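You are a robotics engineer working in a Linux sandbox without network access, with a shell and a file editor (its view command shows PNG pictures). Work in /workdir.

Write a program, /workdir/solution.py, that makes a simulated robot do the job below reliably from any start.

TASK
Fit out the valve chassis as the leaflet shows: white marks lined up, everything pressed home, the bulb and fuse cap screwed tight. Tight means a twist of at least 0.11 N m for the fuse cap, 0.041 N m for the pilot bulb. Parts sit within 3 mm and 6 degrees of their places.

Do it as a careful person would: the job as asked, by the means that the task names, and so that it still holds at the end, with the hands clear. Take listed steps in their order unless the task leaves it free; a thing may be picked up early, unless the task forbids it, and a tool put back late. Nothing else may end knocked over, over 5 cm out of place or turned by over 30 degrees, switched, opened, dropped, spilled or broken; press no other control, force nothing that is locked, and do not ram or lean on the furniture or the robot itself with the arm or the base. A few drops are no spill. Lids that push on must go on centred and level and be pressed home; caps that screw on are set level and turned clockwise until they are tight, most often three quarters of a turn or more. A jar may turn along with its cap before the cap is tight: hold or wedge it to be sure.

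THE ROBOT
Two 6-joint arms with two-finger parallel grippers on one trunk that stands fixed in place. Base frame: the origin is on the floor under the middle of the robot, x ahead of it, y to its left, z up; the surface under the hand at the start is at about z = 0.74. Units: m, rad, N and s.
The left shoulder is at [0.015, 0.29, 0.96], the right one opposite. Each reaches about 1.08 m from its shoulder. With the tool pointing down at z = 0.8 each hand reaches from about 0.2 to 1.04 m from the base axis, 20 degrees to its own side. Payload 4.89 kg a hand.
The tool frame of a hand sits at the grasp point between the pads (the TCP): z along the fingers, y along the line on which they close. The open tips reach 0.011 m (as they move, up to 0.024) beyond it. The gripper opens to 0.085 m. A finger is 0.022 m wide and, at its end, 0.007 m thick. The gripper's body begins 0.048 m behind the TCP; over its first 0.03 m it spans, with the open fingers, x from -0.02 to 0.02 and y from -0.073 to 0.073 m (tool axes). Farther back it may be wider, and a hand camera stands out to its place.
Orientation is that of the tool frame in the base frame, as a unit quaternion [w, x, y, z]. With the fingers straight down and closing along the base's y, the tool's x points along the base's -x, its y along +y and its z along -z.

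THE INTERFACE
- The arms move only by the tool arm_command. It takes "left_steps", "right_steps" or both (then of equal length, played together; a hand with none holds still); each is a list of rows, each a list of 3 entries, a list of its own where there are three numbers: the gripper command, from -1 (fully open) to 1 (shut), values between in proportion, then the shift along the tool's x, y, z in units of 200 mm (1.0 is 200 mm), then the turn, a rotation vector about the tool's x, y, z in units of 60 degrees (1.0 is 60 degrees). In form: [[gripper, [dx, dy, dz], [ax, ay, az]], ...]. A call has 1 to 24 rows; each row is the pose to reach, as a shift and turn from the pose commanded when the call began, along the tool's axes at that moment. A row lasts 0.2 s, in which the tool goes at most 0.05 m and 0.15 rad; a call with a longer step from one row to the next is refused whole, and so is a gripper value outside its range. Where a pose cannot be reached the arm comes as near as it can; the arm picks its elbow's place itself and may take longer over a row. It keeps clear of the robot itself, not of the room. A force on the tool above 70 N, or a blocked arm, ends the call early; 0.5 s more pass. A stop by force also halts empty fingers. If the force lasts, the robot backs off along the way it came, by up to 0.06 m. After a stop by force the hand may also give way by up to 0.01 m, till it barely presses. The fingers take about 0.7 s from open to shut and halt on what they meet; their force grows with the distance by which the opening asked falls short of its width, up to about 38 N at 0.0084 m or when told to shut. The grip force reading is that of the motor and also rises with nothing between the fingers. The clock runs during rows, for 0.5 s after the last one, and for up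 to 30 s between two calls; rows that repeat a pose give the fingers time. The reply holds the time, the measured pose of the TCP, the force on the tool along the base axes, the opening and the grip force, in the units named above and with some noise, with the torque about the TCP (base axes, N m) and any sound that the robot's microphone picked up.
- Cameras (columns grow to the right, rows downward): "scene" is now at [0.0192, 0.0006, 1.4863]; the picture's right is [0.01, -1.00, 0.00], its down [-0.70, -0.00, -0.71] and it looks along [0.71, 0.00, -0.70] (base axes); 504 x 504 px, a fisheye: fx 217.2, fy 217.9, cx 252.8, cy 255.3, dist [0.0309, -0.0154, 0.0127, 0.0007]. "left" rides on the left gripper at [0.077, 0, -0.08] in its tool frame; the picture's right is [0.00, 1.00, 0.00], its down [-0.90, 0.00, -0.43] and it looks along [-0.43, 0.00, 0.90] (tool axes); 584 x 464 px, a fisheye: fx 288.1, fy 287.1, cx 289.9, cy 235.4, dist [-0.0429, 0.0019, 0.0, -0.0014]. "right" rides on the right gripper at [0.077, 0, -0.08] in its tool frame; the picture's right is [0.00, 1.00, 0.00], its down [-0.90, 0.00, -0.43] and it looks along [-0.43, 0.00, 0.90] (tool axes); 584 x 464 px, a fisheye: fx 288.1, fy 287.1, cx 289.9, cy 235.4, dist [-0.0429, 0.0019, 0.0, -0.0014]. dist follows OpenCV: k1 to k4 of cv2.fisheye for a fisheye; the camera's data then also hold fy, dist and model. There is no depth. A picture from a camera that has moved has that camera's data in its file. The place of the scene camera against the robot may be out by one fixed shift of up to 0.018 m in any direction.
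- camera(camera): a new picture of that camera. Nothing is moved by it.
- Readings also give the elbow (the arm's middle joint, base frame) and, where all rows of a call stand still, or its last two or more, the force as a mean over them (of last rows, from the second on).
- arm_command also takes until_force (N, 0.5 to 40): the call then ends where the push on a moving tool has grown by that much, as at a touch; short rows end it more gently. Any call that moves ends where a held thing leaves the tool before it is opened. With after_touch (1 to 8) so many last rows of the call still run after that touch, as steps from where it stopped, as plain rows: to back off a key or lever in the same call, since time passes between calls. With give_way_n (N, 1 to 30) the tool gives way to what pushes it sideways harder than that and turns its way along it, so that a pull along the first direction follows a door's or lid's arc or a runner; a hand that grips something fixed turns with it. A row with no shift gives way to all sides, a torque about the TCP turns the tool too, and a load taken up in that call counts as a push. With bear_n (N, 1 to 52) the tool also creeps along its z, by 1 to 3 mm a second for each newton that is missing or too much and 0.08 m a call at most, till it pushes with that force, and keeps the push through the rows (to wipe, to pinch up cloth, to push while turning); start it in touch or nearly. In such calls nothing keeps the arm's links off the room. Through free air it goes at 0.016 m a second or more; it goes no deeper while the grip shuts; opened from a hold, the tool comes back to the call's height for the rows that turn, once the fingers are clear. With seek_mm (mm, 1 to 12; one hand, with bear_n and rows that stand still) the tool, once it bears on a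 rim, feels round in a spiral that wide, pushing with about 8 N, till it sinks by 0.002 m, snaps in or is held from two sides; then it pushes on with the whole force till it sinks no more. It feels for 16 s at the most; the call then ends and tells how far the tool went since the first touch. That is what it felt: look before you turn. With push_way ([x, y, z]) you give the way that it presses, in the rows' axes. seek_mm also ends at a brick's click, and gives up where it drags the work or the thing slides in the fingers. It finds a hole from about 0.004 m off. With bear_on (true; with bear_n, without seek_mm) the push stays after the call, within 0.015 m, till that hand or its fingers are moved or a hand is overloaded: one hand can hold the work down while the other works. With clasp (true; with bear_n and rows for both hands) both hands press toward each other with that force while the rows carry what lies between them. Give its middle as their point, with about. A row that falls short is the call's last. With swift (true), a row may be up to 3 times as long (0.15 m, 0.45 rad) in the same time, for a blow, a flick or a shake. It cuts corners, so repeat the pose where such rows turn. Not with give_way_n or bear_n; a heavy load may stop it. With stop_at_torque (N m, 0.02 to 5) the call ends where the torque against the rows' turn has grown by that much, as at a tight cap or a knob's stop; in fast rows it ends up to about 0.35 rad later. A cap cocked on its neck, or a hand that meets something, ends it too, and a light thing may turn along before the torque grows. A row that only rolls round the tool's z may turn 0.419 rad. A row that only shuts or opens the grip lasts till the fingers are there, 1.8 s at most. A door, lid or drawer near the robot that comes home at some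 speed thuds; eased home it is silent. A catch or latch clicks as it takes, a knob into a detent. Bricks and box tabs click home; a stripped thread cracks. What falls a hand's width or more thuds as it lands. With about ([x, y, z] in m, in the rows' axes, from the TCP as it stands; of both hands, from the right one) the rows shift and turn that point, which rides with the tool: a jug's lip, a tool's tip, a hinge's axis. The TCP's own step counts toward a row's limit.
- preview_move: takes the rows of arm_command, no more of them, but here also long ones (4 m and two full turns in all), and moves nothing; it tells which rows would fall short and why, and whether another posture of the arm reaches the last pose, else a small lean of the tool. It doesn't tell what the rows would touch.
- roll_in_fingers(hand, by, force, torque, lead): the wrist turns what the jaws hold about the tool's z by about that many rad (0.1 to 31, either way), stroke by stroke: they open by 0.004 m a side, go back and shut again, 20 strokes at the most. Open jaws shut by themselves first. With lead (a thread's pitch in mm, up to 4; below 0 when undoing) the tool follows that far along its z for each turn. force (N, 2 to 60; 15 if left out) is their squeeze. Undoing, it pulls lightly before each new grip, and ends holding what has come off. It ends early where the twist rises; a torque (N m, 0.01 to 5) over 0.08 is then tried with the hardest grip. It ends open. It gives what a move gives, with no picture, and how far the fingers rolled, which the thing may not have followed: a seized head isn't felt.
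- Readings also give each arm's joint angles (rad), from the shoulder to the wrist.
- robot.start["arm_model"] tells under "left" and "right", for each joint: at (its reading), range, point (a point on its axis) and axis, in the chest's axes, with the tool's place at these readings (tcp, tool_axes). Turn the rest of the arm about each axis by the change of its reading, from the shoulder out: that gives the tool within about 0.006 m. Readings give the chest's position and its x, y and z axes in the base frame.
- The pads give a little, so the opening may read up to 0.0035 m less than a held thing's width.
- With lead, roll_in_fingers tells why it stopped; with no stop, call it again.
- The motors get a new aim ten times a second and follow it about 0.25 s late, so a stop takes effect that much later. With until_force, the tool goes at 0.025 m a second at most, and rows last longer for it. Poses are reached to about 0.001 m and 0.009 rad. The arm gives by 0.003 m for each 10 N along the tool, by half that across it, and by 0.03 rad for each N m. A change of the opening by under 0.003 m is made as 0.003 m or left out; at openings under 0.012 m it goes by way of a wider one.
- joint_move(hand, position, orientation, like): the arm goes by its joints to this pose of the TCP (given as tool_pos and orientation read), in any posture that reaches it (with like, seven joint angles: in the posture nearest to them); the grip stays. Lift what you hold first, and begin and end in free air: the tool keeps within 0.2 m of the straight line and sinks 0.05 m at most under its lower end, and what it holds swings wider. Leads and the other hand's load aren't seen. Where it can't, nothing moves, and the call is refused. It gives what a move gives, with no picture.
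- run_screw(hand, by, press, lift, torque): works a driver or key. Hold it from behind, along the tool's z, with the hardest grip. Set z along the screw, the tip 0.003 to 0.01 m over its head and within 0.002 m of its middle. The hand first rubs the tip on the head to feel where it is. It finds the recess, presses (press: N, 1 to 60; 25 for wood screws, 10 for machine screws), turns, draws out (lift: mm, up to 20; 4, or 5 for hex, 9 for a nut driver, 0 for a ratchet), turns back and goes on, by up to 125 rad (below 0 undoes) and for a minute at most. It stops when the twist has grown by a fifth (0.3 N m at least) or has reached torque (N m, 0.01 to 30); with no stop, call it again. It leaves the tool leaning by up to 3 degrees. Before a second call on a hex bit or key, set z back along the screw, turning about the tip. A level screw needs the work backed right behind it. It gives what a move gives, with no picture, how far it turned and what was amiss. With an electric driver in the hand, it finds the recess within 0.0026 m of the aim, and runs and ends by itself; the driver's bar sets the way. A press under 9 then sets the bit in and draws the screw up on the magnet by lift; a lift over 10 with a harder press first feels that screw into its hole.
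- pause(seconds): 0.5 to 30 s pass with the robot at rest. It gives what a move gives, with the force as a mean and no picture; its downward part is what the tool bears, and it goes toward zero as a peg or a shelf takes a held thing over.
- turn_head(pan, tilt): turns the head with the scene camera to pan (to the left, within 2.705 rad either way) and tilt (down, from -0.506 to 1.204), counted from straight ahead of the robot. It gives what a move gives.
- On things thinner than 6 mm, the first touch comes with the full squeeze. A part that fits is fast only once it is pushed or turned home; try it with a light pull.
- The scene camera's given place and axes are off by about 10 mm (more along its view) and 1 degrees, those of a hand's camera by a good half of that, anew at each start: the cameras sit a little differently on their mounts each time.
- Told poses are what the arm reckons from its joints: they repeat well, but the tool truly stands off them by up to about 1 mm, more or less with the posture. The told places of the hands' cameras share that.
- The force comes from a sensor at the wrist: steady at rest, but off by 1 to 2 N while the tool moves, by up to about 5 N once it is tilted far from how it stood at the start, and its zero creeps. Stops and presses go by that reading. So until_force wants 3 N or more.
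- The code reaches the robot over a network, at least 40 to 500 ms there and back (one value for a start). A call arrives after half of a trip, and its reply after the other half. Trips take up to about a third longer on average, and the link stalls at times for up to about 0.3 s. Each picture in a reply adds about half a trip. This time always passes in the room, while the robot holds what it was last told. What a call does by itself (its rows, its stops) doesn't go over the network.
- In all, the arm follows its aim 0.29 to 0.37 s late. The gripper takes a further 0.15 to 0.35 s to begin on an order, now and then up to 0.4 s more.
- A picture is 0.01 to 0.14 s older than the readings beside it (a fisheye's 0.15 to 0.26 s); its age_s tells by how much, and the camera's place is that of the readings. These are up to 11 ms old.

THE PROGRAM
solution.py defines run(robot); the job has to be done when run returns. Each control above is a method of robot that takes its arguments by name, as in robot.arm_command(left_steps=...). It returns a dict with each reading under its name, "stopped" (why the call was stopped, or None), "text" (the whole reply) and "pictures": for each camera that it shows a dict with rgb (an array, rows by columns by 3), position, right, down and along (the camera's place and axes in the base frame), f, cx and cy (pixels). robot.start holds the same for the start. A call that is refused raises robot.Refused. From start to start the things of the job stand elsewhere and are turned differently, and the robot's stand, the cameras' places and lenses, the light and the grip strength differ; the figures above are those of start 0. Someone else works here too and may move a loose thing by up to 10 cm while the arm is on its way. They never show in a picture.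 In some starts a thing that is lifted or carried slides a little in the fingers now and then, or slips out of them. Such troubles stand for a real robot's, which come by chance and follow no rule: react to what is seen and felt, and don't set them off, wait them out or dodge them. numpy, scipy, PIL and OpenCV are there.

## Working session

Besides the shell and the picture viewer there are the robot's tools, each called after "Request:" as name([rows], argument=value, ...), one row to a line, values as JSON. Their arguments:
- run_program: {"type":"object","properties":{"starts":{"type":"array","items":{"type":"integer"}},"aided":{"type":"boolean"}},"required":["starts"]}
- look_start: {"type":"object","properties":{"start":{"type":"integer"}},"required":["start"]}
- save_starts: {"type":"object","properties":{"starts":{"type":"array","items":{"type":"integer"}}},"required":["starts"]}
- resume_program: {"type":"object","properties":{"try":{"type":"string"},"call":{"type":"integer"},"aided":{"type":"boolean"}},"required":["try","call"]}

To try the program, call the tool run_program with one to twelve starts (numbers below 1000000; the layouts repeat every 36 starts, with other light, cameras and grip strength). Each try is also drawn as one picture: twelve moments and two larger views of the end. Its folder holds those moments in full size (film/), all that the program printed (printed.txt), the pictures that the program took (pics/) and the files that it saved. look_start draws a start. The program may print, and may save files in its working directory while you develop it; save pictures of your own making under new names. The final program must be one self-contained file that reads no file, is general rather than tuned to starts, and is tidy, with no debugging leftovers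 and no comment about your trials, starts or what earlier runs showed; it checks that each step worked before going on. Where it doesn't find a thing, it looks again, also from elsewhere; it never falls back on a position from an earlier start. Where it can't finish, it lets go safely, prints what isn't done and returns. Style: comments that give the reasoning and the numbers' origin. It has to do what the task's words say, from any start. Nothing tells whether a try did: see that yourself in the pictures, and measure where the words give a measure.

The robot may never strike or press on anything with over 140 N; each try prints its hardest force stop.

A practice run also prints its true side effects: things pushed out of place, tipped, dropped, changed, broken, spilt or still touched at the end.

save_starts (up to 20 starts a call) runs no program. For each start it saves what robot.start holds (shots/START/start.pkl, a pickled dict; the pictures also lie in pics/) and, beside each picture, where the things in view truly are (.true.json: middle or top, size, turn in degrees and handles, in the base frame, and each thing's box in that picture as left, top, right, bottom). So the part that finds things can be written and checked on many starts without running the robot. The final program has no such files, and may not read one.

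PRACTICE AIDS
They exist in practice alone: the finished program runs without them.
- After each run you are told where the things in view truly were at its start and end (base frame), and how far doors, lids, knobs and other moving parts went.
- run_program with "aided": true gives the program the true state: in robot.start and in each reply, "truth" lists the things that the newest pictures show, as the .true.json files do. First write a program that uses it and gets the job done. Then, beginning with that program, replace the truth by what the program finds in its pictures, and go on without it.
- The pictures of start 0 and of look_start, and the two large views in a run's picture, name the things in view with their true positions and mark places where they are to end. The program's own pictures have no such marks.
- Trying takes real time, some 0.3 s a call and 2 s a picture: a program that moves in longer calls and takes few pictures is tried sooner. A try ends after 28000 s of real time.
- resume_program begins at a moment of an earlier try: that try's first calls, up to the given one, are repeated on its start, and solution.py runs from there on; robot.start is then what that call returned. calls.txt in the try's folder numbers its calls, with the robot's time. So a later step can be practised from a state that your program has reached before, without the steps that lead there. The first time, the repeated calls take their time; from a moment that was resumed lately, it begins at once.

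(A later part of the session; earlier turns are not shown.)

```bash
cd /workdir; wc -l src/*; cat tmp/t.py; cat dev/meet.py
```

```text
    10 src/00_head.py
   287 src/10_geometry.py
    89 src/20_robot_model.py
   134 src/30_things.py
   124 src/40_views.py
   171 src/45_colours.py
   348 src/50_finding.py
    98 src/55_in_hand.py
   287 src/60_moving.py
   110 src/70_grasps.py
   198 src/75_surveying.py
   514 src/80_handling.py
   226 src/90_fitting.py
   105 src/95_job.py
  2701 total
import sys,glob; sys.path.insert(0,'/workdir/dev')
from harness import *
c,a=load('tmp/meet_fail3.pkl'); hand,own,others,prices=a[:4]
print(hand.name,own.shape,others.shape,prices.round(2),short(hand.aim),short(inv(hand.grip)))
for hs in ((0.05, 0.12), (0.12, 0.3)):
    frames,costs=c.meeting_places(hand,own,*hs); e=c.effort(c.other(hand),frames[:,None,None]@others)
    print(len(frames),np.isfinite(e).sum(),np.sort((costs[:,None]+e).ravel())[:5], np.percentile(frames[:,:3,3],[5,50,95],axis=0))
print([short(o[1]) for o in others[:6]])
for hs in ((0.05,0.12),(0.09,0.18),(0.12, 0.3),(0.12,0.3),(0.12,0.3),(0.15,0.3)):
    frames,costs=c.meeting_places(hand,own,*hs); e=costs[:,None]+c.effort(c.other(hand),frames[:,None,None]@others); o=[]
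    for f in ranked(e.min(1)):
        a=hand.at(frames[f]@own); b=c.other(hand).at(frames[f]@others[e[f].argmin()])
        balls = norm(a.balls[:, None, :, None] - b.balls[None, :, None]) - a.radii[:, None] - b.radii
        o.append((round(e[f].min(),1),round(a.gaps(c.things).min()/MM),round(b.gaps(c.things).min()/MM),round(balls.min()/MM),round((frames[f][2,3]-BENCH_TOP)/MM)))
    print(hs,len(o),np.array(o[:8]).tolist())
"""meet.py layouts: offline make_ready for each part; heights and edge distances of the meetings and of the ways"""
import sys,glob; sys.path.insert(0,'/workdir/dev')
from harness import *
import core
core.grip_in=lambda views,things,name,grip:(grip,1.0)
core.mark_in=lambda *a:0.0
for k in map(int,sys.argv[1:]):
    c=load('tmp/st/%04d.pkl'%k); c.doubtful=[]; c.misses=[]; c.halt=None; M=[]; W=[]; o=[]; t0=time.time(); b=c.things[0]; tm=[]
    def edge(p): return (b.shape.solids[0].half[:2]-np.abs(place(inv(b.T),p)[:,:2])).min(1)
    def play(paths,hold=0,**o):
        for h,p in paths.items():
            if h.part:
                q=place(p@h.grip,Z[None]*length_of(h.part.name)/2)[:,0]; W.extend(zip(q[:,2]-BENCH_TOP,edge(q)))
            h.aim=h.tool=p[-1]
            if h.asked>0: h.opening=h.asked
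        return True
    c.play=play; c.look=lambda h:None; c.face_mark=lambda *a:None; c.check_ends=lambda h:setattr(h.part,'marked',True)
    def take(h,part): h.part,h.grip=part,inv(h.tool)@part.T; h.asked=0; h.opening=pinch(part.name,inv(h.grip))[0]
    c.take=take; m=c.meeting
    def meeting(*a):
        t=time.time(); f,ch=m(*a); tm.append(time.time()-t); M.append((f[2,3]-BENCH_TOP,edge(f[None,:3,3])[0])); return f,ch
    c.meeting=meeting; c.play({h:h.rest[None] for h in c.hands})
    for name,at in JOB:
        seat=c.seat_of(name,at); finals=c.final_costs(name,seat); part=c.choose(name,finals)
        plan=part and c.plan_pick(part,finals)
        if plan:
            _,h,g,w=plan; c.play({h:(part.T@g)[None],c.other(h):c.other(h).rest[None]}); take(h,part); h.fresh=part.T[2,2]>UPRIGHT; c.forget(part); c.play({h:(pose(Z*LIFT)@h.aim)[None]})
            try:
                h,roll=c.make_ready(h,seat,finals); c.travel({h:pose(Z*c.entry_of(name))@seat@spin(Z,roll)@inv(h.grip)})
            except Trouble as e: o.append('%s: %s'%(name,e))
            for h in c.hands: h.part=None
        else: part=next(p for p in c.loose if p.name==name); c.forget(part)
        part.T=seat; c.fitted.append(part); c.things.append(part)
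    M,W=np.array(M)/MM,np.array(W)/MM
    print(k,'meet',len(M),'h',np.percentile(M[:,0],[10,50,90]).round(),'edge',np.percentile(M[:,1],[10,50,90]).round(),'| rows',len(W),'h',np.percentile(W[:,0],[10,50,90]).round(),'edge',np.percentile(W[:,1],[2,10,50]).round(),'cpu %.0f meet %.0f max %.1f'%(time.time()-t0,sum(tm),max(tm)),o,flush=True)
```

```bash
cd /workdir; cat src/80_handling*
```

```text
# ---------------------------------------------------------------- picking up, measuring, handing over

HAND_OVER = 1.0  # the cost of one hand-over, against which leans and shaky grasps are weighed
PLAY = 0.009  # room between each open pad and the part where nothing is in the way
SEAT_PLAY = 0.004  # and when letting go of it on the chassis
LIFT = 0.07  # a pick begins this far back from the part and ends this far over it


def turned_over(name, T):
    return T @ pose(Z * length_of(name)) @ spin(X, np.pi)


def crowding(gaps, least):
    """Cost of the gaps to all things: none from 6 mm on, and infinite under the least one."""
    return np.where(gaps.min(0) > least, np.sum(np.maximum(1 - gaps / 0.006, 0) ** 2, 0), np.inf)


class Handler(Surveyor):
    """Gets a part from wherever it lies into a measured grasp with which it can be put in."""

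    def __init__(self, robot):
        super().__init__(robot)
        self.misses = []  # picks that failed: the part's kind and its middle, and the tool's pose

    def seat_of(self, name, at):
        return self.chassis.T @ pose(np.array([*at, KINDS[name].home]) * MM)

    def fitting_costs(self, hand, name, seat, grasps):
        """What it would cost this hand to put the part in with each of these grasps, as they stand to the seat."""
        tools = seat @ grasps
        costs = hand.strain(tools) + shakiness(name, grasps) + (lean_of(grasps) / (KINDS[name].lean * DEG)) ** 2
        costs[room_in_joints(inverse(hand.name, pose(Z * self.entry_of(name)) @ tools)) <= 0] = np.inf
        rows = np.flatnonzero(np.isfinite(costs))
        if len(rows):
            opening = pinch(name, grasps[rows])[0].max() + 2 * SEAT_PLAY
            costs[rows] += crowding(Arm(hand.name, tools[rows], opening).gaps(self.things, 0.006), 0.5 * MM)
        return costs

    @staticmethod
    def entry_of(name):
        """How far over its home a part is brought by the travel."""
        kind = KINDS[name]
        return (max(kind.rim, kind.over) - kind.home + 30) * MM

    def final_costs(self, name, seat):
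        """For each hand: the fitting cost of each final grasp (rows) at each roll (columns)."""
        table = grasps_of(name)
        grasps = table.all_round(table.final)[0]
        return {hand: self.fitting_costs(hand, name, seat, grasps).reshape(-1, len(table.rolls)) for hand in self.hands}

    def onward_costs(self, hand, name, finals):
        """For each row of the table: what it would still cost to get the part in, once this hand holds it so."""
        table, kind, length = grasps_of(name), KINDS[name], length_of(name)
        own, other = finals[hand].min(), finals[self.other(hand)].min()

        # Round a thick part the two hands' fingers can interleave; on a thin one they take a stretch each.
        least = (kind.depths[-1] + 3) * MM if table.width.max() < 0.028 else (5 + kind.depths[-1] / 4) * MM

        def cramped(free):
            return np.where(free > least, 1.5 * np.maximum(1 - free / ((kind.depths[0] + 3) * MM), 0), np.inf)

        top, foot = cramped(length - table.high), cramped(table.low - kind.pins * MM)
        costs = np.minimum(HAND_OVER + other + top, 2 * HAND_OVER + own + np.minimum(top, foot))
        # A keyed part's mark isn't known yet, so it can only be counted on to go in straight from above.
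        direct = np.where((lean_of(table.tools[table.final]) > DEG) & (kind.pins > 0), np.inf, finals[hand].min(1))
        costs[table.final] = np.minimum(costs[table.final], direct)
        hides_mark = (kind.pins > 0) & (table.low < 0.022) & (table.high > 0.022)
        return costs + 0.3 * hides_mark

    def plan_pick(self, part, finals=None):
        """The cheapest way to pick this part up: cost, hand, grasp and opening. None if there is none.

        Without the costs of the final grasps it is only to be shifted. Then any hold will do, also one askew.
        After three misses it is only good for shifting, and after five not even for that."""
        table, plans = grasps_of(part.name), []
        missed = [T for name, middle, T in self.misses if name == part.name and norm(middle - part.middle) < 0.02]
        if len(missed) >= (3 if finals else 5):
            return None
        grasps, row = table.all_round(rolls=None if finals else np.arange(0, 360, 7.5) * DEG)
        tools, widths = part.T @ grasps, table.width[row] + askew(part.name, grasps)
        tilt = angle_between(tools[:, :3, 2], -Z)
        # The tips have to stay over what the part lies on, also as they swing down in closing.
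        tips = CORNERS[1::2] * np.stack([PAD_HALF_WIDTH + 0 * widths, widths / 2, tip_reach(widths)], 1)[:, None]
        tips = place(tools, tips)
        keep = (tilt < 62 * DEG) & np.all(tips[..., 2] > self.ground.under(tips) + 0.8 * MM, 1)
        grasps, row, tools, widths, tilt = (a[keep] for a in (grasps, row, tools, widths.round(3), tilt))
        others = [t for t in self.things if t is not part]
        # A grasp within about 10 mm and 25 degrees of one that has missed is likely to miss too.
        again = sum(np.exp(-(norm(tools[:, :3, 3] - T[:3, 3]) / 0.01) ** 2
                           - (angle_between(tools[:, :3, 2], T[:3, 2]) / (25 * DEG)) ** 2) for T in missed)
        for hand in self.hands:
            onward = self.onward_costs(hand, part.name, finals)[row] if finals else 100 * askew(part.name, grasps)
            costs = table.cost[row] + onward + hand.strain(tools) + 0.5 * (tilt / (45 * DEG)) ** 2 + 0.6 * again
            costs[room_in_joints(inverse(hand.name, backed(tools, LIFT))) <= 0] = np.inf
            costs[room_in_joints(inverse(hand.name, pose(Z * LIFT) @ tools)) <= 0] = np.inf
            # Noise spreads the tests over unlike grasps, so that one blocked kind doesn't use them all up.
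            order = ranked(costs + RANDOM.exponential(0.1, len(costs)))
            for start in range(0, min(len(order), 2400), 60):
                batch = order[start:start + 60]
                if plans and costs[batch].min() > min(plans, key=lambda p: p[0])[0] - 0.05:
                    break
                for width in np.unique(widths[batch]):
                    alike = batch[widths[batch] == width]
                    shut = Arm(hand.name, tools[alike], width).gaps(others, 0.006)
                    alike, shut = alike[shut.min(0) > 0.8 * MM], shut[:, shut.min(0) > 0.8 * MM]
                    for play, price in ((PLAY, 0), (0.005, 0.2), (0.0025, 0.7)) if len(alike) else ():
                        way = np.concatenate([backed(tools[alike], d) for d in (0, 0.015, 0.04)])
                        gaps = Arm(hand.name, way, width + 2 * play).gaps(others, 0.006).reshape(len(shut), 3, -1)
                        total = costs[alike] + price + crowding(np.minimum(gaps.min(1), shut), 0.8 * MM)
                        if np.isfinite(total.min()):
                            plans.append((total.min(), hand, grasps[alike[total.argmin()]], width + 2 * play))
        return min(plans, key=lambda p: p[0], default=None)

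    def neighbours(self, part, within):
        """The other loose parts within that gap of it, the nearest first."""
        gaps = {t: t.gap(place(part.T, part.shape.hull), within).min() for t in self.loose if t is not part}
        return sorted((t for t in gaps if gaps[t] < within), key=gaps.get)

    def propped_by(self, part):
        """The leaning parts that touch it: they would fall or roll away once it is gone."""
        return [t for t in self.neighbours(part, 3 * MM) if 0.2 < abs(t.T[2, 2]) < 0.99]

    def choose(self, name, finals):
        """The part of this kind to take next, or None: one that is on the chassis, else the easiest that props none."""
        plans = {part: self.plan_pick(part, finals) for part in self.loose if part.name == name}
        return min(filter(plans.get, plans), default=None, key=lambda part: (
            not self.ground.on_chassis(part.middle), len(self.propped_by(part)), plans[part][0]))

    def pick_up(self, part, finals=None):
        name, plan = part.name, self.plan_pick(part, finals)
        if not plan:
            raise Trouble(f"no hand can take the {name}")
        _, hand, grasp, _ = plan
        # The first view is from another side than the grasp's own, so that the two together give depth.
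        eye = (backed(part.T @ grasp, LIFT) @ hand.mount)[:3, 3]
        views = self.look_at({hand: part.middle}, 0.16, shun=[eye])
        part = self.still_there(part, views)
        plan = self.plan_pick(part, finals)
        self.misses.append((name, part.middle, part.T @ (plan[2] if plan else grasp)))
        if not plan:
            raise Trouble(f"the {name} can't be taken as it lies")
        _, hand, grasp, hand.asked = plan
        planned = part.T @ grasp
        self.travel({hand: backed(planned, LIFT)})
        views.append(self.look(hand))
        part = self.still_there(part, views[-1:])
        part.T = self.located(part, views)
        # A round part's roll says nothing, so the jaws keep theirs.
        tool = min(part.T @ spin(Z, np.arange(0, 360, 90 if name == "coil" else 1) * DEG) @ grasp,
                   key=lambda T: np.abs(T[:3, :3] - planned[:3, :3]).sum())
        if norm(tool[:3, 3] - planned[:3, 3]) > 0.006 or norm(turn_of(inv(planned) @ tool)) > 12 * DEG:
            raise Trouble(f"from close by, the {name} lies otherwise than it seemed to")
        hand.way_out = hand.aim
        self.doubtful.append(part.middle)
        self.glide(hand, backed(tool, 0.04))
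        if not self.glide(hand, tool, step=0.01, until_force=GUARD):
            short = norm(hand.tool[:3, 3] - tool[:3, 3])
            if short > 0.003:
                raise Trouble(f"the fingers met something {short / MM:.0f} mm short of the {name}")
            self.glide(hand, backed(hand.aim, 0.002))
        self.take(hand, part)
        hand.fresh = part.T[2, 2] > UPRIGHT and not self.ground.on_chassis(part.middle)
        self.misses.pop()
        self.forget(part)
        # What is taken out of its seat again has to clear the part that it went over.
        hand.way_out = pose(Z * max(LIFT, self.entry_of(name) * self.ground.on_chassis(part.middle))) @ hand.aim
        self.glide(hand, pose(Z * 0.012) @ hand.aim, step=0.006)
        self.withdraw(hand)
        self.doubtful.pop()
        return hand

    def still_there(self, part, views):
        """The part as fresh views show it, for someone may have moved it."""
        self.refresh(views, part.middle)
        for found in [part] + self.loose:
            if found in self.loose and found.name == part.name and norm(found.middle - part.middle) < 0.01:
                return found
        raise Trouble(f"the {part.name} isn't where it was seen")

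    def located(self, part, views):
        """A loose part's pose from two close views. Where its edges don't fit, it is looked for afresh."""
        name, sights = part.name, [Sight(v, [t for t in self.things if t is not part]) for v in views]
        plainly = lies_plainly(name, self.ground, part.T)
        find = sharpened(sights, self.ground, name, adjusted(sights, self.ground, name, part.T, 0.3, 900, plainly))
        if find.support < 0.5:
            fresh = best_at(sights, self.ground, name, place(part.T, Z[None] * CLUES[name].along * MM)[0])
            find = fresh if fresh and fresh.rank(name) > 1.1 * find.rank(name) else find
        return find.T

    def take(self, hand, part):
        """Shut the jaws on the part and check by their opening that it is that part."""
        grip = inv(hand.tool) @ part.T
        width = pinch(part.name, inv(grip))[0]
        before = hand.asked
        # At full speed the first pad to touch would flick a light part away. (Under 12 mm the jaws take no steps.)
        for opening in width + np.array([3.5, 0]) * MM:
            if 0.012 <= opening + 0.1 * MM < hand.asked - 3 * MM:
                self.set_jaws(hand, max(opening, 0.0122))
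        self.set_jaws(hand, 0)
        felt = hand.opening
        if not max(width - 0.0065, 1.5 * MM) < felt < width + 0.003 + askew(part.name, inv(grip)):
            self.set_jaws(hand, before)
            raise Trouble(f"the jaws shut to {felt / MM:.0f} mm on the {part.name} of {width / MM:.0f} mm")
        hand.part, hand.grip, hand.fresh = part, grip, False
        self.strays.add(part.name)
        if not endwise(inv(grip)):
            # The jaws bring the part into their middle plane.
            middle = place(grip, np.array([[0, 0, inv(grip)[2, 3]]]))[0] * [1, 0, 1]
            hand.grip = pose(middle, axes(grip[:3, 2] * [1, 0, 1], grip[:3, 0])) @ pose(-Z * inv(grip)[2, 3])

    def withdraw(self, hand):
        """Back to free air, the way that the hand came. A part that holds it back is left where it sticks."""
        if not self.glide(hand, hand.way_out, step=0.02) and "reach" not in self.halt:
            if hand.part:
                self.doubtful.append(self.let_go(hand).middle)
            raise Trouble(f"the {hand.name} hand is held back")
        hand.way_out = None

    def let_go(self, hand):
        """Open just enough to slip off the part, and give that part."""
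        part, hand.part = hand.part, None
        part.T = hand.tool @ hand.grip
        self.set_jaws(hand, hand.opening + 2 * SEAT_PLAY + MM)
        return part

    def lay_down(self, hand):
        """Put the held part on a free patch of the bench: on its side, on a flat end or, if need be, at a slant."""
        name, count = hand.part.name, 6000
        pitch = RANDOM.choice([90, 90, 90, 0, 180, 20, 45, 70, 110, 135, 160], count) * DEG
        heading, roll = RANDOM.choice(ROLLS, count), RANDOM.choice(grasps_of(name).rolls, count)
        tools = spin(Z, heading) @ spin(Y, pitch) @ spin(Z, roll) @ pose(-Z * length_of(name) / 2) @ inv(hand.grip)
        tools, pitch = tools[tools[:, 2, 2] < -0.25], pitch[tools[:, 2, 2] < -0.25]
        spots = self.chassis.T[:3, 3] + RANDOM.uniform([-0.25, -0.5, 0], [0.15, 0.5, 0], (len(tools), 3))
        heights = -hand.at(tools).points[..., 2].min(1)
        tools[:, :3, 3] += spots + np.outer(heights, Z)
        stands = bool(KINDS[name].hole) & (np.abs(np.cos(pitch)) > 0.99)
        fall = heights - np.where(stands, length_of(name) / 2, profile(name)[1].max())
        # It may roll a little: well away from other things, and from the bench's edge.
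        room = np.min([thing.gap(spots + Z * 0.01, 0.1) for thing in self.things[1:]], 0)
        edge = np.max([self.things[0].gap(spots + 0.1 * d, 1.0) for d in level(ROLLS[::6])], 0)
        costs = (100 * fall + 10 * (0.1 - room) + 30 * edge + (1 + tools[:, 2, 2])
                 + hand.strain(tools) + hand.strain(pose(Z * LIFT) @ tools))
        best = first_good(ranked(costs), lambda batch: np.min([hand.at(T).gaps(self.things[1:]).min(0) for T in (
            tools[batch], backed(tools[batch], LIFT), pose(Z * LIFT) @ tools[batch])], 0) > 0.015)
        if best is None:
            raise Trouble(f"no room to put the {name} down")
        self.travel({hand: pose(Z * LIFT) @ tools[best]})
< truncated lines 250-274 >
...ys)), ROLLS[::6], *[np.array([0, 20, -20]) * DEG] * 2,
                                             np.array([0, 4, -4]) * MM)
        ahead = unit(ways[row])
        # The fingers are 13 mm thick. They come down 8 mm behind the part, to 3 mm over the ground.
        behind = np.max((part.middle - place(part.T, part.shape.hull)) @ ahead.T, 0) + 21 * MM
        tips = part.middle - ahead * behind[:, None] + np.cross(Z, ahead) * aside[:, None]
        tips[:, 2] = self.ground.under(part.middle) + 3 * MM + PAD_HALF_WIDTH * np.sin(np.hypot(pitch, bank))
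        starts = backed(pose(tips, axes(-Z, ahead)) @ spin(Y, pitch) @ spin(X, bank) @ spin(Z, roll), tip_reach(0.0))
        ends = pose(ways[row] + 8 * MM * ahead) @ starts
        costs = np.array([prices[row] + np.hypot(pitch, bank) + 60 * np.abs(aside) + hand.strain(starts)
                          + hand.strain(pose(Z * LIFT) @ ends) for hand in self.hands])
        others = [t for t in self.things if t is not part]

        def good(batch):
            side, i = np.unravel_index(batch[0], costs.shape)
            down = between(pose(Z * LIFT) @ starts[i], starts[i], np.linspace(0, 1, 5))
            along = between(starts[i], ends[i], np.linspace(0, 1, 12))
            return np.array([all(Arm(self.hands[side].name, tools, 0.0).gaps(things).min() > 2 * MM
                                 for tools, things in ((down, self.things), (along, others)))])

        best = first_good(ranked(costs.ravel()), good, most=1000, batch=1)
        if best is None:
            return None
        side, i = np.unravel_index(best, costs.shape)
        return self.hands[side], starts[i], ends[i]

    def shove(self, part, hand, start, end):
        """Slide a part that open jaws can't get round, as in the lane between the chassis and the rack."""
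        self.set_jaws(hand, 0)
        self.travel({hand: pose(Z * LIFT) @ start})
        self.forget(self.still_there(part, [self.look(hand)]))
        self.doubtful.append(part.middle)
        hand.way_out = hand.aim
        if self.glide(hand, start, step=0.01, until_force=GUARD):
            self.glide(hand, end, step=0.005, until_force=GUARD)
            way = hand.aim[:3, 3] - start[:3, 3]
            self.doubtful[-1] = part.middle + way
            self.glide(hand, pose(-4 * MM * unit(way)) @ hand.aim)
            hand.way_out = pose(Z * LIFT) @ hand.aim
        self.withdraw(hand)

    def meeting(self, hand, own, others, prices, gaze=None):
        """Where in the air a part's frame can be put so that both hands reach their poses in it.

        own: this hand's poses. others: for each choice, with its price, the other hand's poses.
        gaze: for each choice, the way that a camera looks, which should be down at the bench.
        Gives the frame and the choice."""
        def good(batch):
            frame, choice = np.unravel_index(batch[0], costs.shape)
            if frame not in holders:
                holders[frame] = hand.at(frames[frame] @ own)
                blocked[frame] = holders[frame].gaps(self.things).min() < TRAVEL_GAP
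            if blocked[frame]:
                return np.array([False])
            a, b = holders[frame], self.other(hand).at(frames[frame] @ others[choice])
            balls = norm(a.balls[:, None, :, None] - b.balls[None, :, None]) - a.radii[:, None] - b.radii
            return np.array([balls.min() > TRAVEL_GAP and b.gaps(self.things).min() > TRAVEL_GAP])

        for heights in ((0.05, 0.12), (0.09, 0.18), (0.12, 0.3)):
            frames, costs = self.meeting_places(hand, own, *heights)
            costs = costs[:, None] + prices + self.effort(self.other(hand), frames[:, None, None] @ others)
            if gaze is not None:
                costs += 1.5 * np.maximum(0.65 + frames[:, 2, :3] @ gaze.T, 0)
            holders, blocked = {}, {}
            best = first_good(ranked(costs.ravel()), good, most=2000, batch=1)
            if best is not None:
                frame, choice = np.unravel_index(best, costs.shape)
                return frames[frame], choice
        raise Trouble("no place for the hands to meet")

    def meeting_places(self, hand, own, lowest, highest):
        """The best thousand of many random frames between these heights in which to hold a part, and their costs.

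        A part that falls from over 10 cm may well roll off the bench. So it is held low, well inside the
        bench's edge and not over the chassis, and it isn't carried far."""
        spots = self.chassis.T[:3, 3] + RANDOM.uniform([-0.22, -0.35, lowest], [0.05, 0.35, highest], (20000, 3))
        frames = pose(spots, Rotation.random(len(spots), RANDOM).as_matrix())
        costs = 12 * (spots[:, 2] - BENCH_TOP) + 0.5 * self.ground.on_chassis(spots) + norm(spots - hand.aim[:3, 3])
        for margin, price in ((0.1, 15), (0.2, 4)):
            costs += price * np.maximum(self.things[0].gap(spots * [1, 1, 0] + [-margin, 0, BENCH_TOP], 1.0), 0)
        costs += self.effort(hand, frames[:, None] @ own)
        best = ranked(costs)[:1000]
        return frames[best], costs[best]

    def effort(self, hand, tools):
        """The cost of each run of poses (last axis), with a rough test of the room under wrist, camera and fingers."""
        points = place(tools, np.vstack([-HAND * Z, -0.09 * Z, hand.mount[:3, 3], 0.05 * Y, -0.05 * Y]))
        too_low = np.maximum(self.ground.under(points) + [0.13, 0.07, 0.05, 0.025, 0.025] - points[..., 2], 0)
        # The wrist can't roll through its end stop on the way from one pose to the next.
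        jumps = np.any(np.abs(np.diff(inverse(hand.name, tools)[..., 5])) > 2.5, -1)
        return np.where(jumps, np.inf, np.mean(hand.strain(tools), -1) + 40 * too_low.max((-1, -2)))

    def show(self, hand):
        """Four views of the held part by the other hand's camera, as the holding wrist rolls."""
        other = self.other(hand)
        other.asked = FULL_OPENING
        ends = place(hand.grip, np.outer([0, length_of(hand.part.name)], Z))
        own = spin(Z, np.array([-120, -60, 60, 120]) * DEG) @ pose(-Z * ends[:, 2].mean())
        distances = np.array([0.1, 0.12, 0.15]) + np.ptp(ends[:, 0]) / 4
        side, beyond, distance, roll = grid([0, np.pi], np.array([12, 25]) * DEG, distances, ROLLS[::2])
        away = level(side) * np.cos(beyond)[:, None] + np.outer(np.sin(beyond), Z)
        tools = other.eyeing(away * distance[:, None], away, roll)
        sweep = hand.at(spin(Z, np.arange(0, 241, 30) * DEG) @ own[0])
        free = np.array([self.hand_gap(sweep, other.at(np.repeat(T[None], 9, 0))).min() > 0.015 for T in tools])
        frame, choice = self.meeting(hand, own, tools[free, None], 12 * distance[free], -away[free])
        own = frame @ own
        if hand.strain(own[-1]) < hand.strain(own[0]):
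            own = own[::-1]
        self.travel({hand: own[0], other: frame @ tools[free][choice]})
        views = [self.look(other)]
        for tool in own[1:]:
            self.roll_to(hand, tool)
            views.append(self.look(other))
        return views

    def view_from(self, hand, spots, aways, prices):
        """The other camera's view of one of these spots of the held part, each from its direction; and which it is."""
        other, held = self.other(hand), inv(hand.grip)[None]
        row, roll = grid(np.arange(len(spots)), ROLLS[::3])
        tools = other.eyeing((spots + 0.12 * aways)[row], aways[row], roll)
        free = self.hand_gap(hand.at(held), other.at(tools)) > 0.015
        frame, choice = self.meeting(hand, held, tools[free, None], prices[row[free]], -aways[row[free]])
        self.travel({hand: frame @ held[0], other: frame @ tools[free][choice]})
        return self.look(other), row[free][choice]

    def check_ends(self, hand):
        """Look at one end of the held part. A can has a hole in its top, the others in their foot."""
        name, hole = hand.part.name, KINDS[hand.part.name].hole
        top, slant, heading = grid([0, 1], np.array([20, 40]) * DEG, ROLLS[::3])
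        ends = np.outer(top * length_of(name), Z)
        aways = level(heading) * np.sin(slant)[:, None] + np.outer(np.cos(slant) * (2 * top - 1), Z)
        fingers, rim = [Thing("hand", gripper(hand.opening), inv(hand.grip))], level(ROLLS) * hole.outer * MM
        hidden = np.array([1 - unhidden(end + 0.12 * d, end + rim, [], fingers).mean() for end, d in zip(ends, aways)])
        view, row = self.view_from(hand, ends, aways, np.where(hidden < hidden.min() + 0.2, 5 * hidden, np.inf))
        if (hole_contrast(view, name, hand.grip, ends[row, 2]) > hole.contrast) != (top[row] == (name == "can")):
            hand.grip = turned_over(name, hand.grip)
        hand.part.marked = True

    def read_mark(self, hand, views):
        """Turn the held plug's frame to its white mark, if that shows."""
        angle = mark_in(views, hand.part.name, hand.grip)
        if angle is not None:
            hand.grip, hand.part.marked = hand.grip @ spin(Z, angle), True

    def face_mark(self, hand, views):
        """Near the base's limb a pixel is several degrees. If no view was within 35 degrees of the mark, take one."""
        if min(angle_between(-Y, (inv(v.holder @ hand.grip) @ v.camera)[:3, 3] * [1, 1, 0]) for v in views) > 35 * DEG:
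            heading, rise = grid(np.array([-105, -90, -75]) * DEG, [-0.4, -0.1, 0.2])
            spots, aways = np.outer(0.022 + 0 * rise, Z), unit(level(heading) + np.outer(rise, Z))
            self.read_mark(hand, [self.view_from(hand, spots, aways, angle_between(aways, -Y))[0]])

    def measure(self, hand):
        """Find how the part sits in the hand, and which way it points if that shows."""
        name, hand.measured = hand.part.name, hand.opening
        views = self.show(hand)
        grip, support = grip_in(views, self.things, name, hand.grip)
        if support < 0.4:
            raise Trouble(f"the {name} can't be made out in the {hand.name} hand")
        hand.grip = grip
        if KINDS[name].pins:
            self.read_mark(hand, views)
            if hand.part.marked and name != "coil" and lean_of(inv(hand.grip)) < 45 * DEG:
                self.face_mark(hand, views)
        elif KINDS[name].hole and not hand.part.marked:
            self.check_ends(hand)
        elif name == "fuse" and grip[2, 2] > 0:
            hand.grip = turned_over(name, grip)  # its ends are alike, so the one nearer the hand is its top

    def plan_hand_over(self, hand, grasps, costs):
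        """Of these grasps, the cheapest few that the other hand can take and this one can then leave."""
        name, held = hand.part.name, inv(hand.grip)
        giver = Arm(hand.name, held[None], hand.opening + 2 * SEAT_PLAY + MM)
        holding = Arm(hand.name, held[None], hand.opening)
        order, found = ranked(costs + RANDOM.exponential(0.03, len(costs))), []
        for start in range(0, len(order), 60):
            batch = order[start:start + 60]
            width = pinch(name, grasps[batch])[0].max()
            gaps = np.min([self.hand_gap(a, Arm(hand.name, grasps[batch], w)) for a, w in
                           ((holding, width + 2 * 0.006), (holding, width), (giver, width))], 0)
            found += [(costs[i] + crowding(np.array([[gap]]), MM)[0], i) for i, gap in zip(batch, gaps) if gap > MM]
            if len(found) >= 20 and sorted(found)[10][0] < costs[batch[-1]] or found and start > 600:
                break
        found = sorted(found)[:40]
        return np.array([cost for cost, _ in found]), grasps[[i for _, i in found]]

    @staticmethod
    def hand_gap(a, b, within=0.02):
        """The gap between two hands with their loads, leaving the arms out."""
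        return np.min([shape.gap(place(inv(p.tools @ T), q.points), within).min(1)
                       for p, q in ((a, b), (b, a)) for shape, T in p.shapes], 0)

    def hand_over(self, hand, prices, grasps):
        other, part = self.other(hand), hand.part
        centre = pose(-Z * length_of(part.name) / 2)
        width = pinch(part.name, grasps)[0].max()
        other.asked = width + 2 * 0.006
        reach = 0.03 + min(max(KINDS[part.name].depths) * MM, 0.05)
        own = centre @ inv(hand.grip)
        frame, choice = self.meeting(hand, np.array([own, backed(own, 0.06)]),
                                     np.stack([backed(centre @ grasps, reach), centre @ grasps], 1), prices)
        self.travel({hand: frame @ own, other: backed(frame @ centre @ grasps[choice], reach)})
        part.T, other.way_out = hand.tool @ hand.grip, other.aim
        if not self.glide(other, part.T @ grasps[choice], step=0.01, until_force=GUARD):
            raise Trouble(f"the {other.name} hand met something on its way to the {part.name}")
        self.take(other, part)
        hand.way_out, other.way_out = backed(hand.aim, 0.06), None
        self.let_go(hand)
        self.withdraw(hand)
        return other

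    def make_ready(self, hand, seat, finals):
        """Measure and hand over until a hand can put the part in. Gives that hand and the seat's roll."""
        name, table = hand.part.name, grasps_of(hand.part.name)
        fresh, hand.fresh = hand.fresh, False
        if fresh and not KINDS[name].pins:
            # What stood upright sits in the jaws as planned, to about 0.5 mm. Without a key it needs no measuring.
            costs = self.fitting_costs(hand, name, seat, spin(Z, ROLLS) @ inv(hand.grip))
            if costs.min() < HAND_OVER + finals[self.other(hand)].min():
                return hand, ROLLS[costs.argmin()]
        for handed in range(6):
            self.measure(hand)
            other, keyed = self.other(hand), KINDS[name].pins > 0
            rolls = ROLLS if not keyed else ROLLS[:int(hand.part.marked)]
            costs = self.fitting_costs(hand, name, seat, spin(Z, rolls) @ inv(hand.grip)) if len(rolls) else [np.inf]
            # Where the roll at the seat is free, or not known yet, a final grasp is as good at any roll.
            grasps = table.all_round(table.final)[0]
            across = finals[other]
            if not (keyed and hand.part.marked):
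                across = np.broadcast_to(across.min(1, keepdims=True), across.shape)
            prices, grasps = self.plan_hand_over(hand, grasps, HAND_OVER + across.ravel())
            least = min(prices.min(initial=np.inf), 2 * HAND_OVER + finals[hand].min())
            if np.isfinite(min(costs)) and min(costs) < least + 0.5 * handed:
                return hand, rolls[np.argmin(costs)]
            if not len(prices) or prices.min() > least + 0.3:
                grasps, row = table.all_round(~table.final)
                onward = self.onward_costs(other, name, finals)
                prices, grasps = self.plan_hand_over(hand, grasps, table.cost[row] + onward[row])
            if not len(prices):
                break
            hand = self.hand_over(hand, prices, grasps)
        raise Trouble(f"no grasp of the {name} will do to put it in")
```

```bash
cd /workdir; sed -n 245,280p src/80_handling.py; cat dev/sub.py
```

```text
        best = first_good(ranked(costs), lambda batch: np.min([hand.at(T).gaps(self.things[1:]).min(0) for T in (
            tools[batch], backed(tools[batch], LIFT), pose(Z * LIFT) @ tools[batch])], 0) > 0.015)
        if best is None:
            raise Trouble(f"no room to put the {name} down")
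        self.travel({hand: pose(Z * LIFT) @ tools[best]})
        hand.way_out = hand.aim
        self.glide(hand, pose(-Z * 4 * MM) @ tools[best], step=0.003, until_force=4)
        self.doubtful.append(self.let_go(hand).middle)
        # The pads stop it if it starts to roll, so they stay a moment.
        self.stay(hand, 8)
        self.withdraw(hand)

    def ways_out(self, part):
        """The straight ways along which a part can slide into the open, and the cost of each."""
        axis, lengths = part.T[:3, 2], np.arange(0, 0.2, 0.01)
        ways = level(np.arctan2(axis[1], axis[0]) + ROLLS)[:, None] * lengths[:, None]
        points = place(part.T, part.shape.hull) + ways[:, :, None]
        room = np.min([t.gap(points, 0.04).min(-1) for t in self.things[1:] if t is not part], 0)
        edge = np.max([self.things[0].gap((part.middle + ways + 0.08 * d) * [1, 1, 0] + Z * (BENCH_TOP - MM), 1.0)
                       for d in level(ROLLS[::6])], 0)
        # Pushed across its axis, a lying part would roll on by itself.
        costs = 5 * lengths + 60 * (0.04 - room) + 2 * np.abs(np.cross(unit(ways), axis)[..., 2])
        costs[(np.minimum.accumulate(room, 1) < -1.5 * MM) | (room < room[0, 0] + 0.008) | (edge > 0)] = np.inf
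        rows = np.flatnonzero(np.isfinite(costs.min(1)))
        return ways[rows, costs[rows].argmin(1)], costs[rows].min(1)

    def plan_shove(self, part):
        """How shut finger tips can push a part into the open: the hand, and its first and last pose. Or None."""
        ways, prices = self.ways_out(part)
        row, roll, pitch, bank, aside = grid(np.arange(len(ways)), ROLLS[::6], *[np.array([0, 20, -20]) * DEG] * 2,
                                             np.array([0, 4, -4]) * MM)
        ahead = unit(ways[row])
        # The fingers are 13 mm thick. They come down 8 mm behind the part, to 3 mm over the ground.
        behind = np.max((part.middle - place(part.T, part.shape.hull)) @ ahead.T, 0) + 21 * MM
        tips = part.middle - ahead * behind[:, None] + np.cross(Z, ahead) * aside[:, None]
        tips[:, 2] = self.ground.under(part.middle) + 3 * MM + PAD_HALF_WIDTH * np.sin(np.hypot(pitch, bank))
def sub(f,a,b):
    f=f if '/' in f else [x for x in __import__('glob').glob('/workdir/src/'+f+'*.py')][0]
    s=open(f).read(); assert s.count(a)==1,(f,s.count(a),a[:80]); open(f,'w').write(s.replace(a,b))
def span(f,a,b,new):
    """replace from a up to (not including) b"""
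    f=f if '/' in f else [x for x in __import__('glob').glob('/workdir/src/'+f+'*.py')][0]
    s=open(f).read(); i=s.index(a); j=s.index(b,i+1) if b else len(s); open(f,'w').write(s[:i]+new+s[j:])
```

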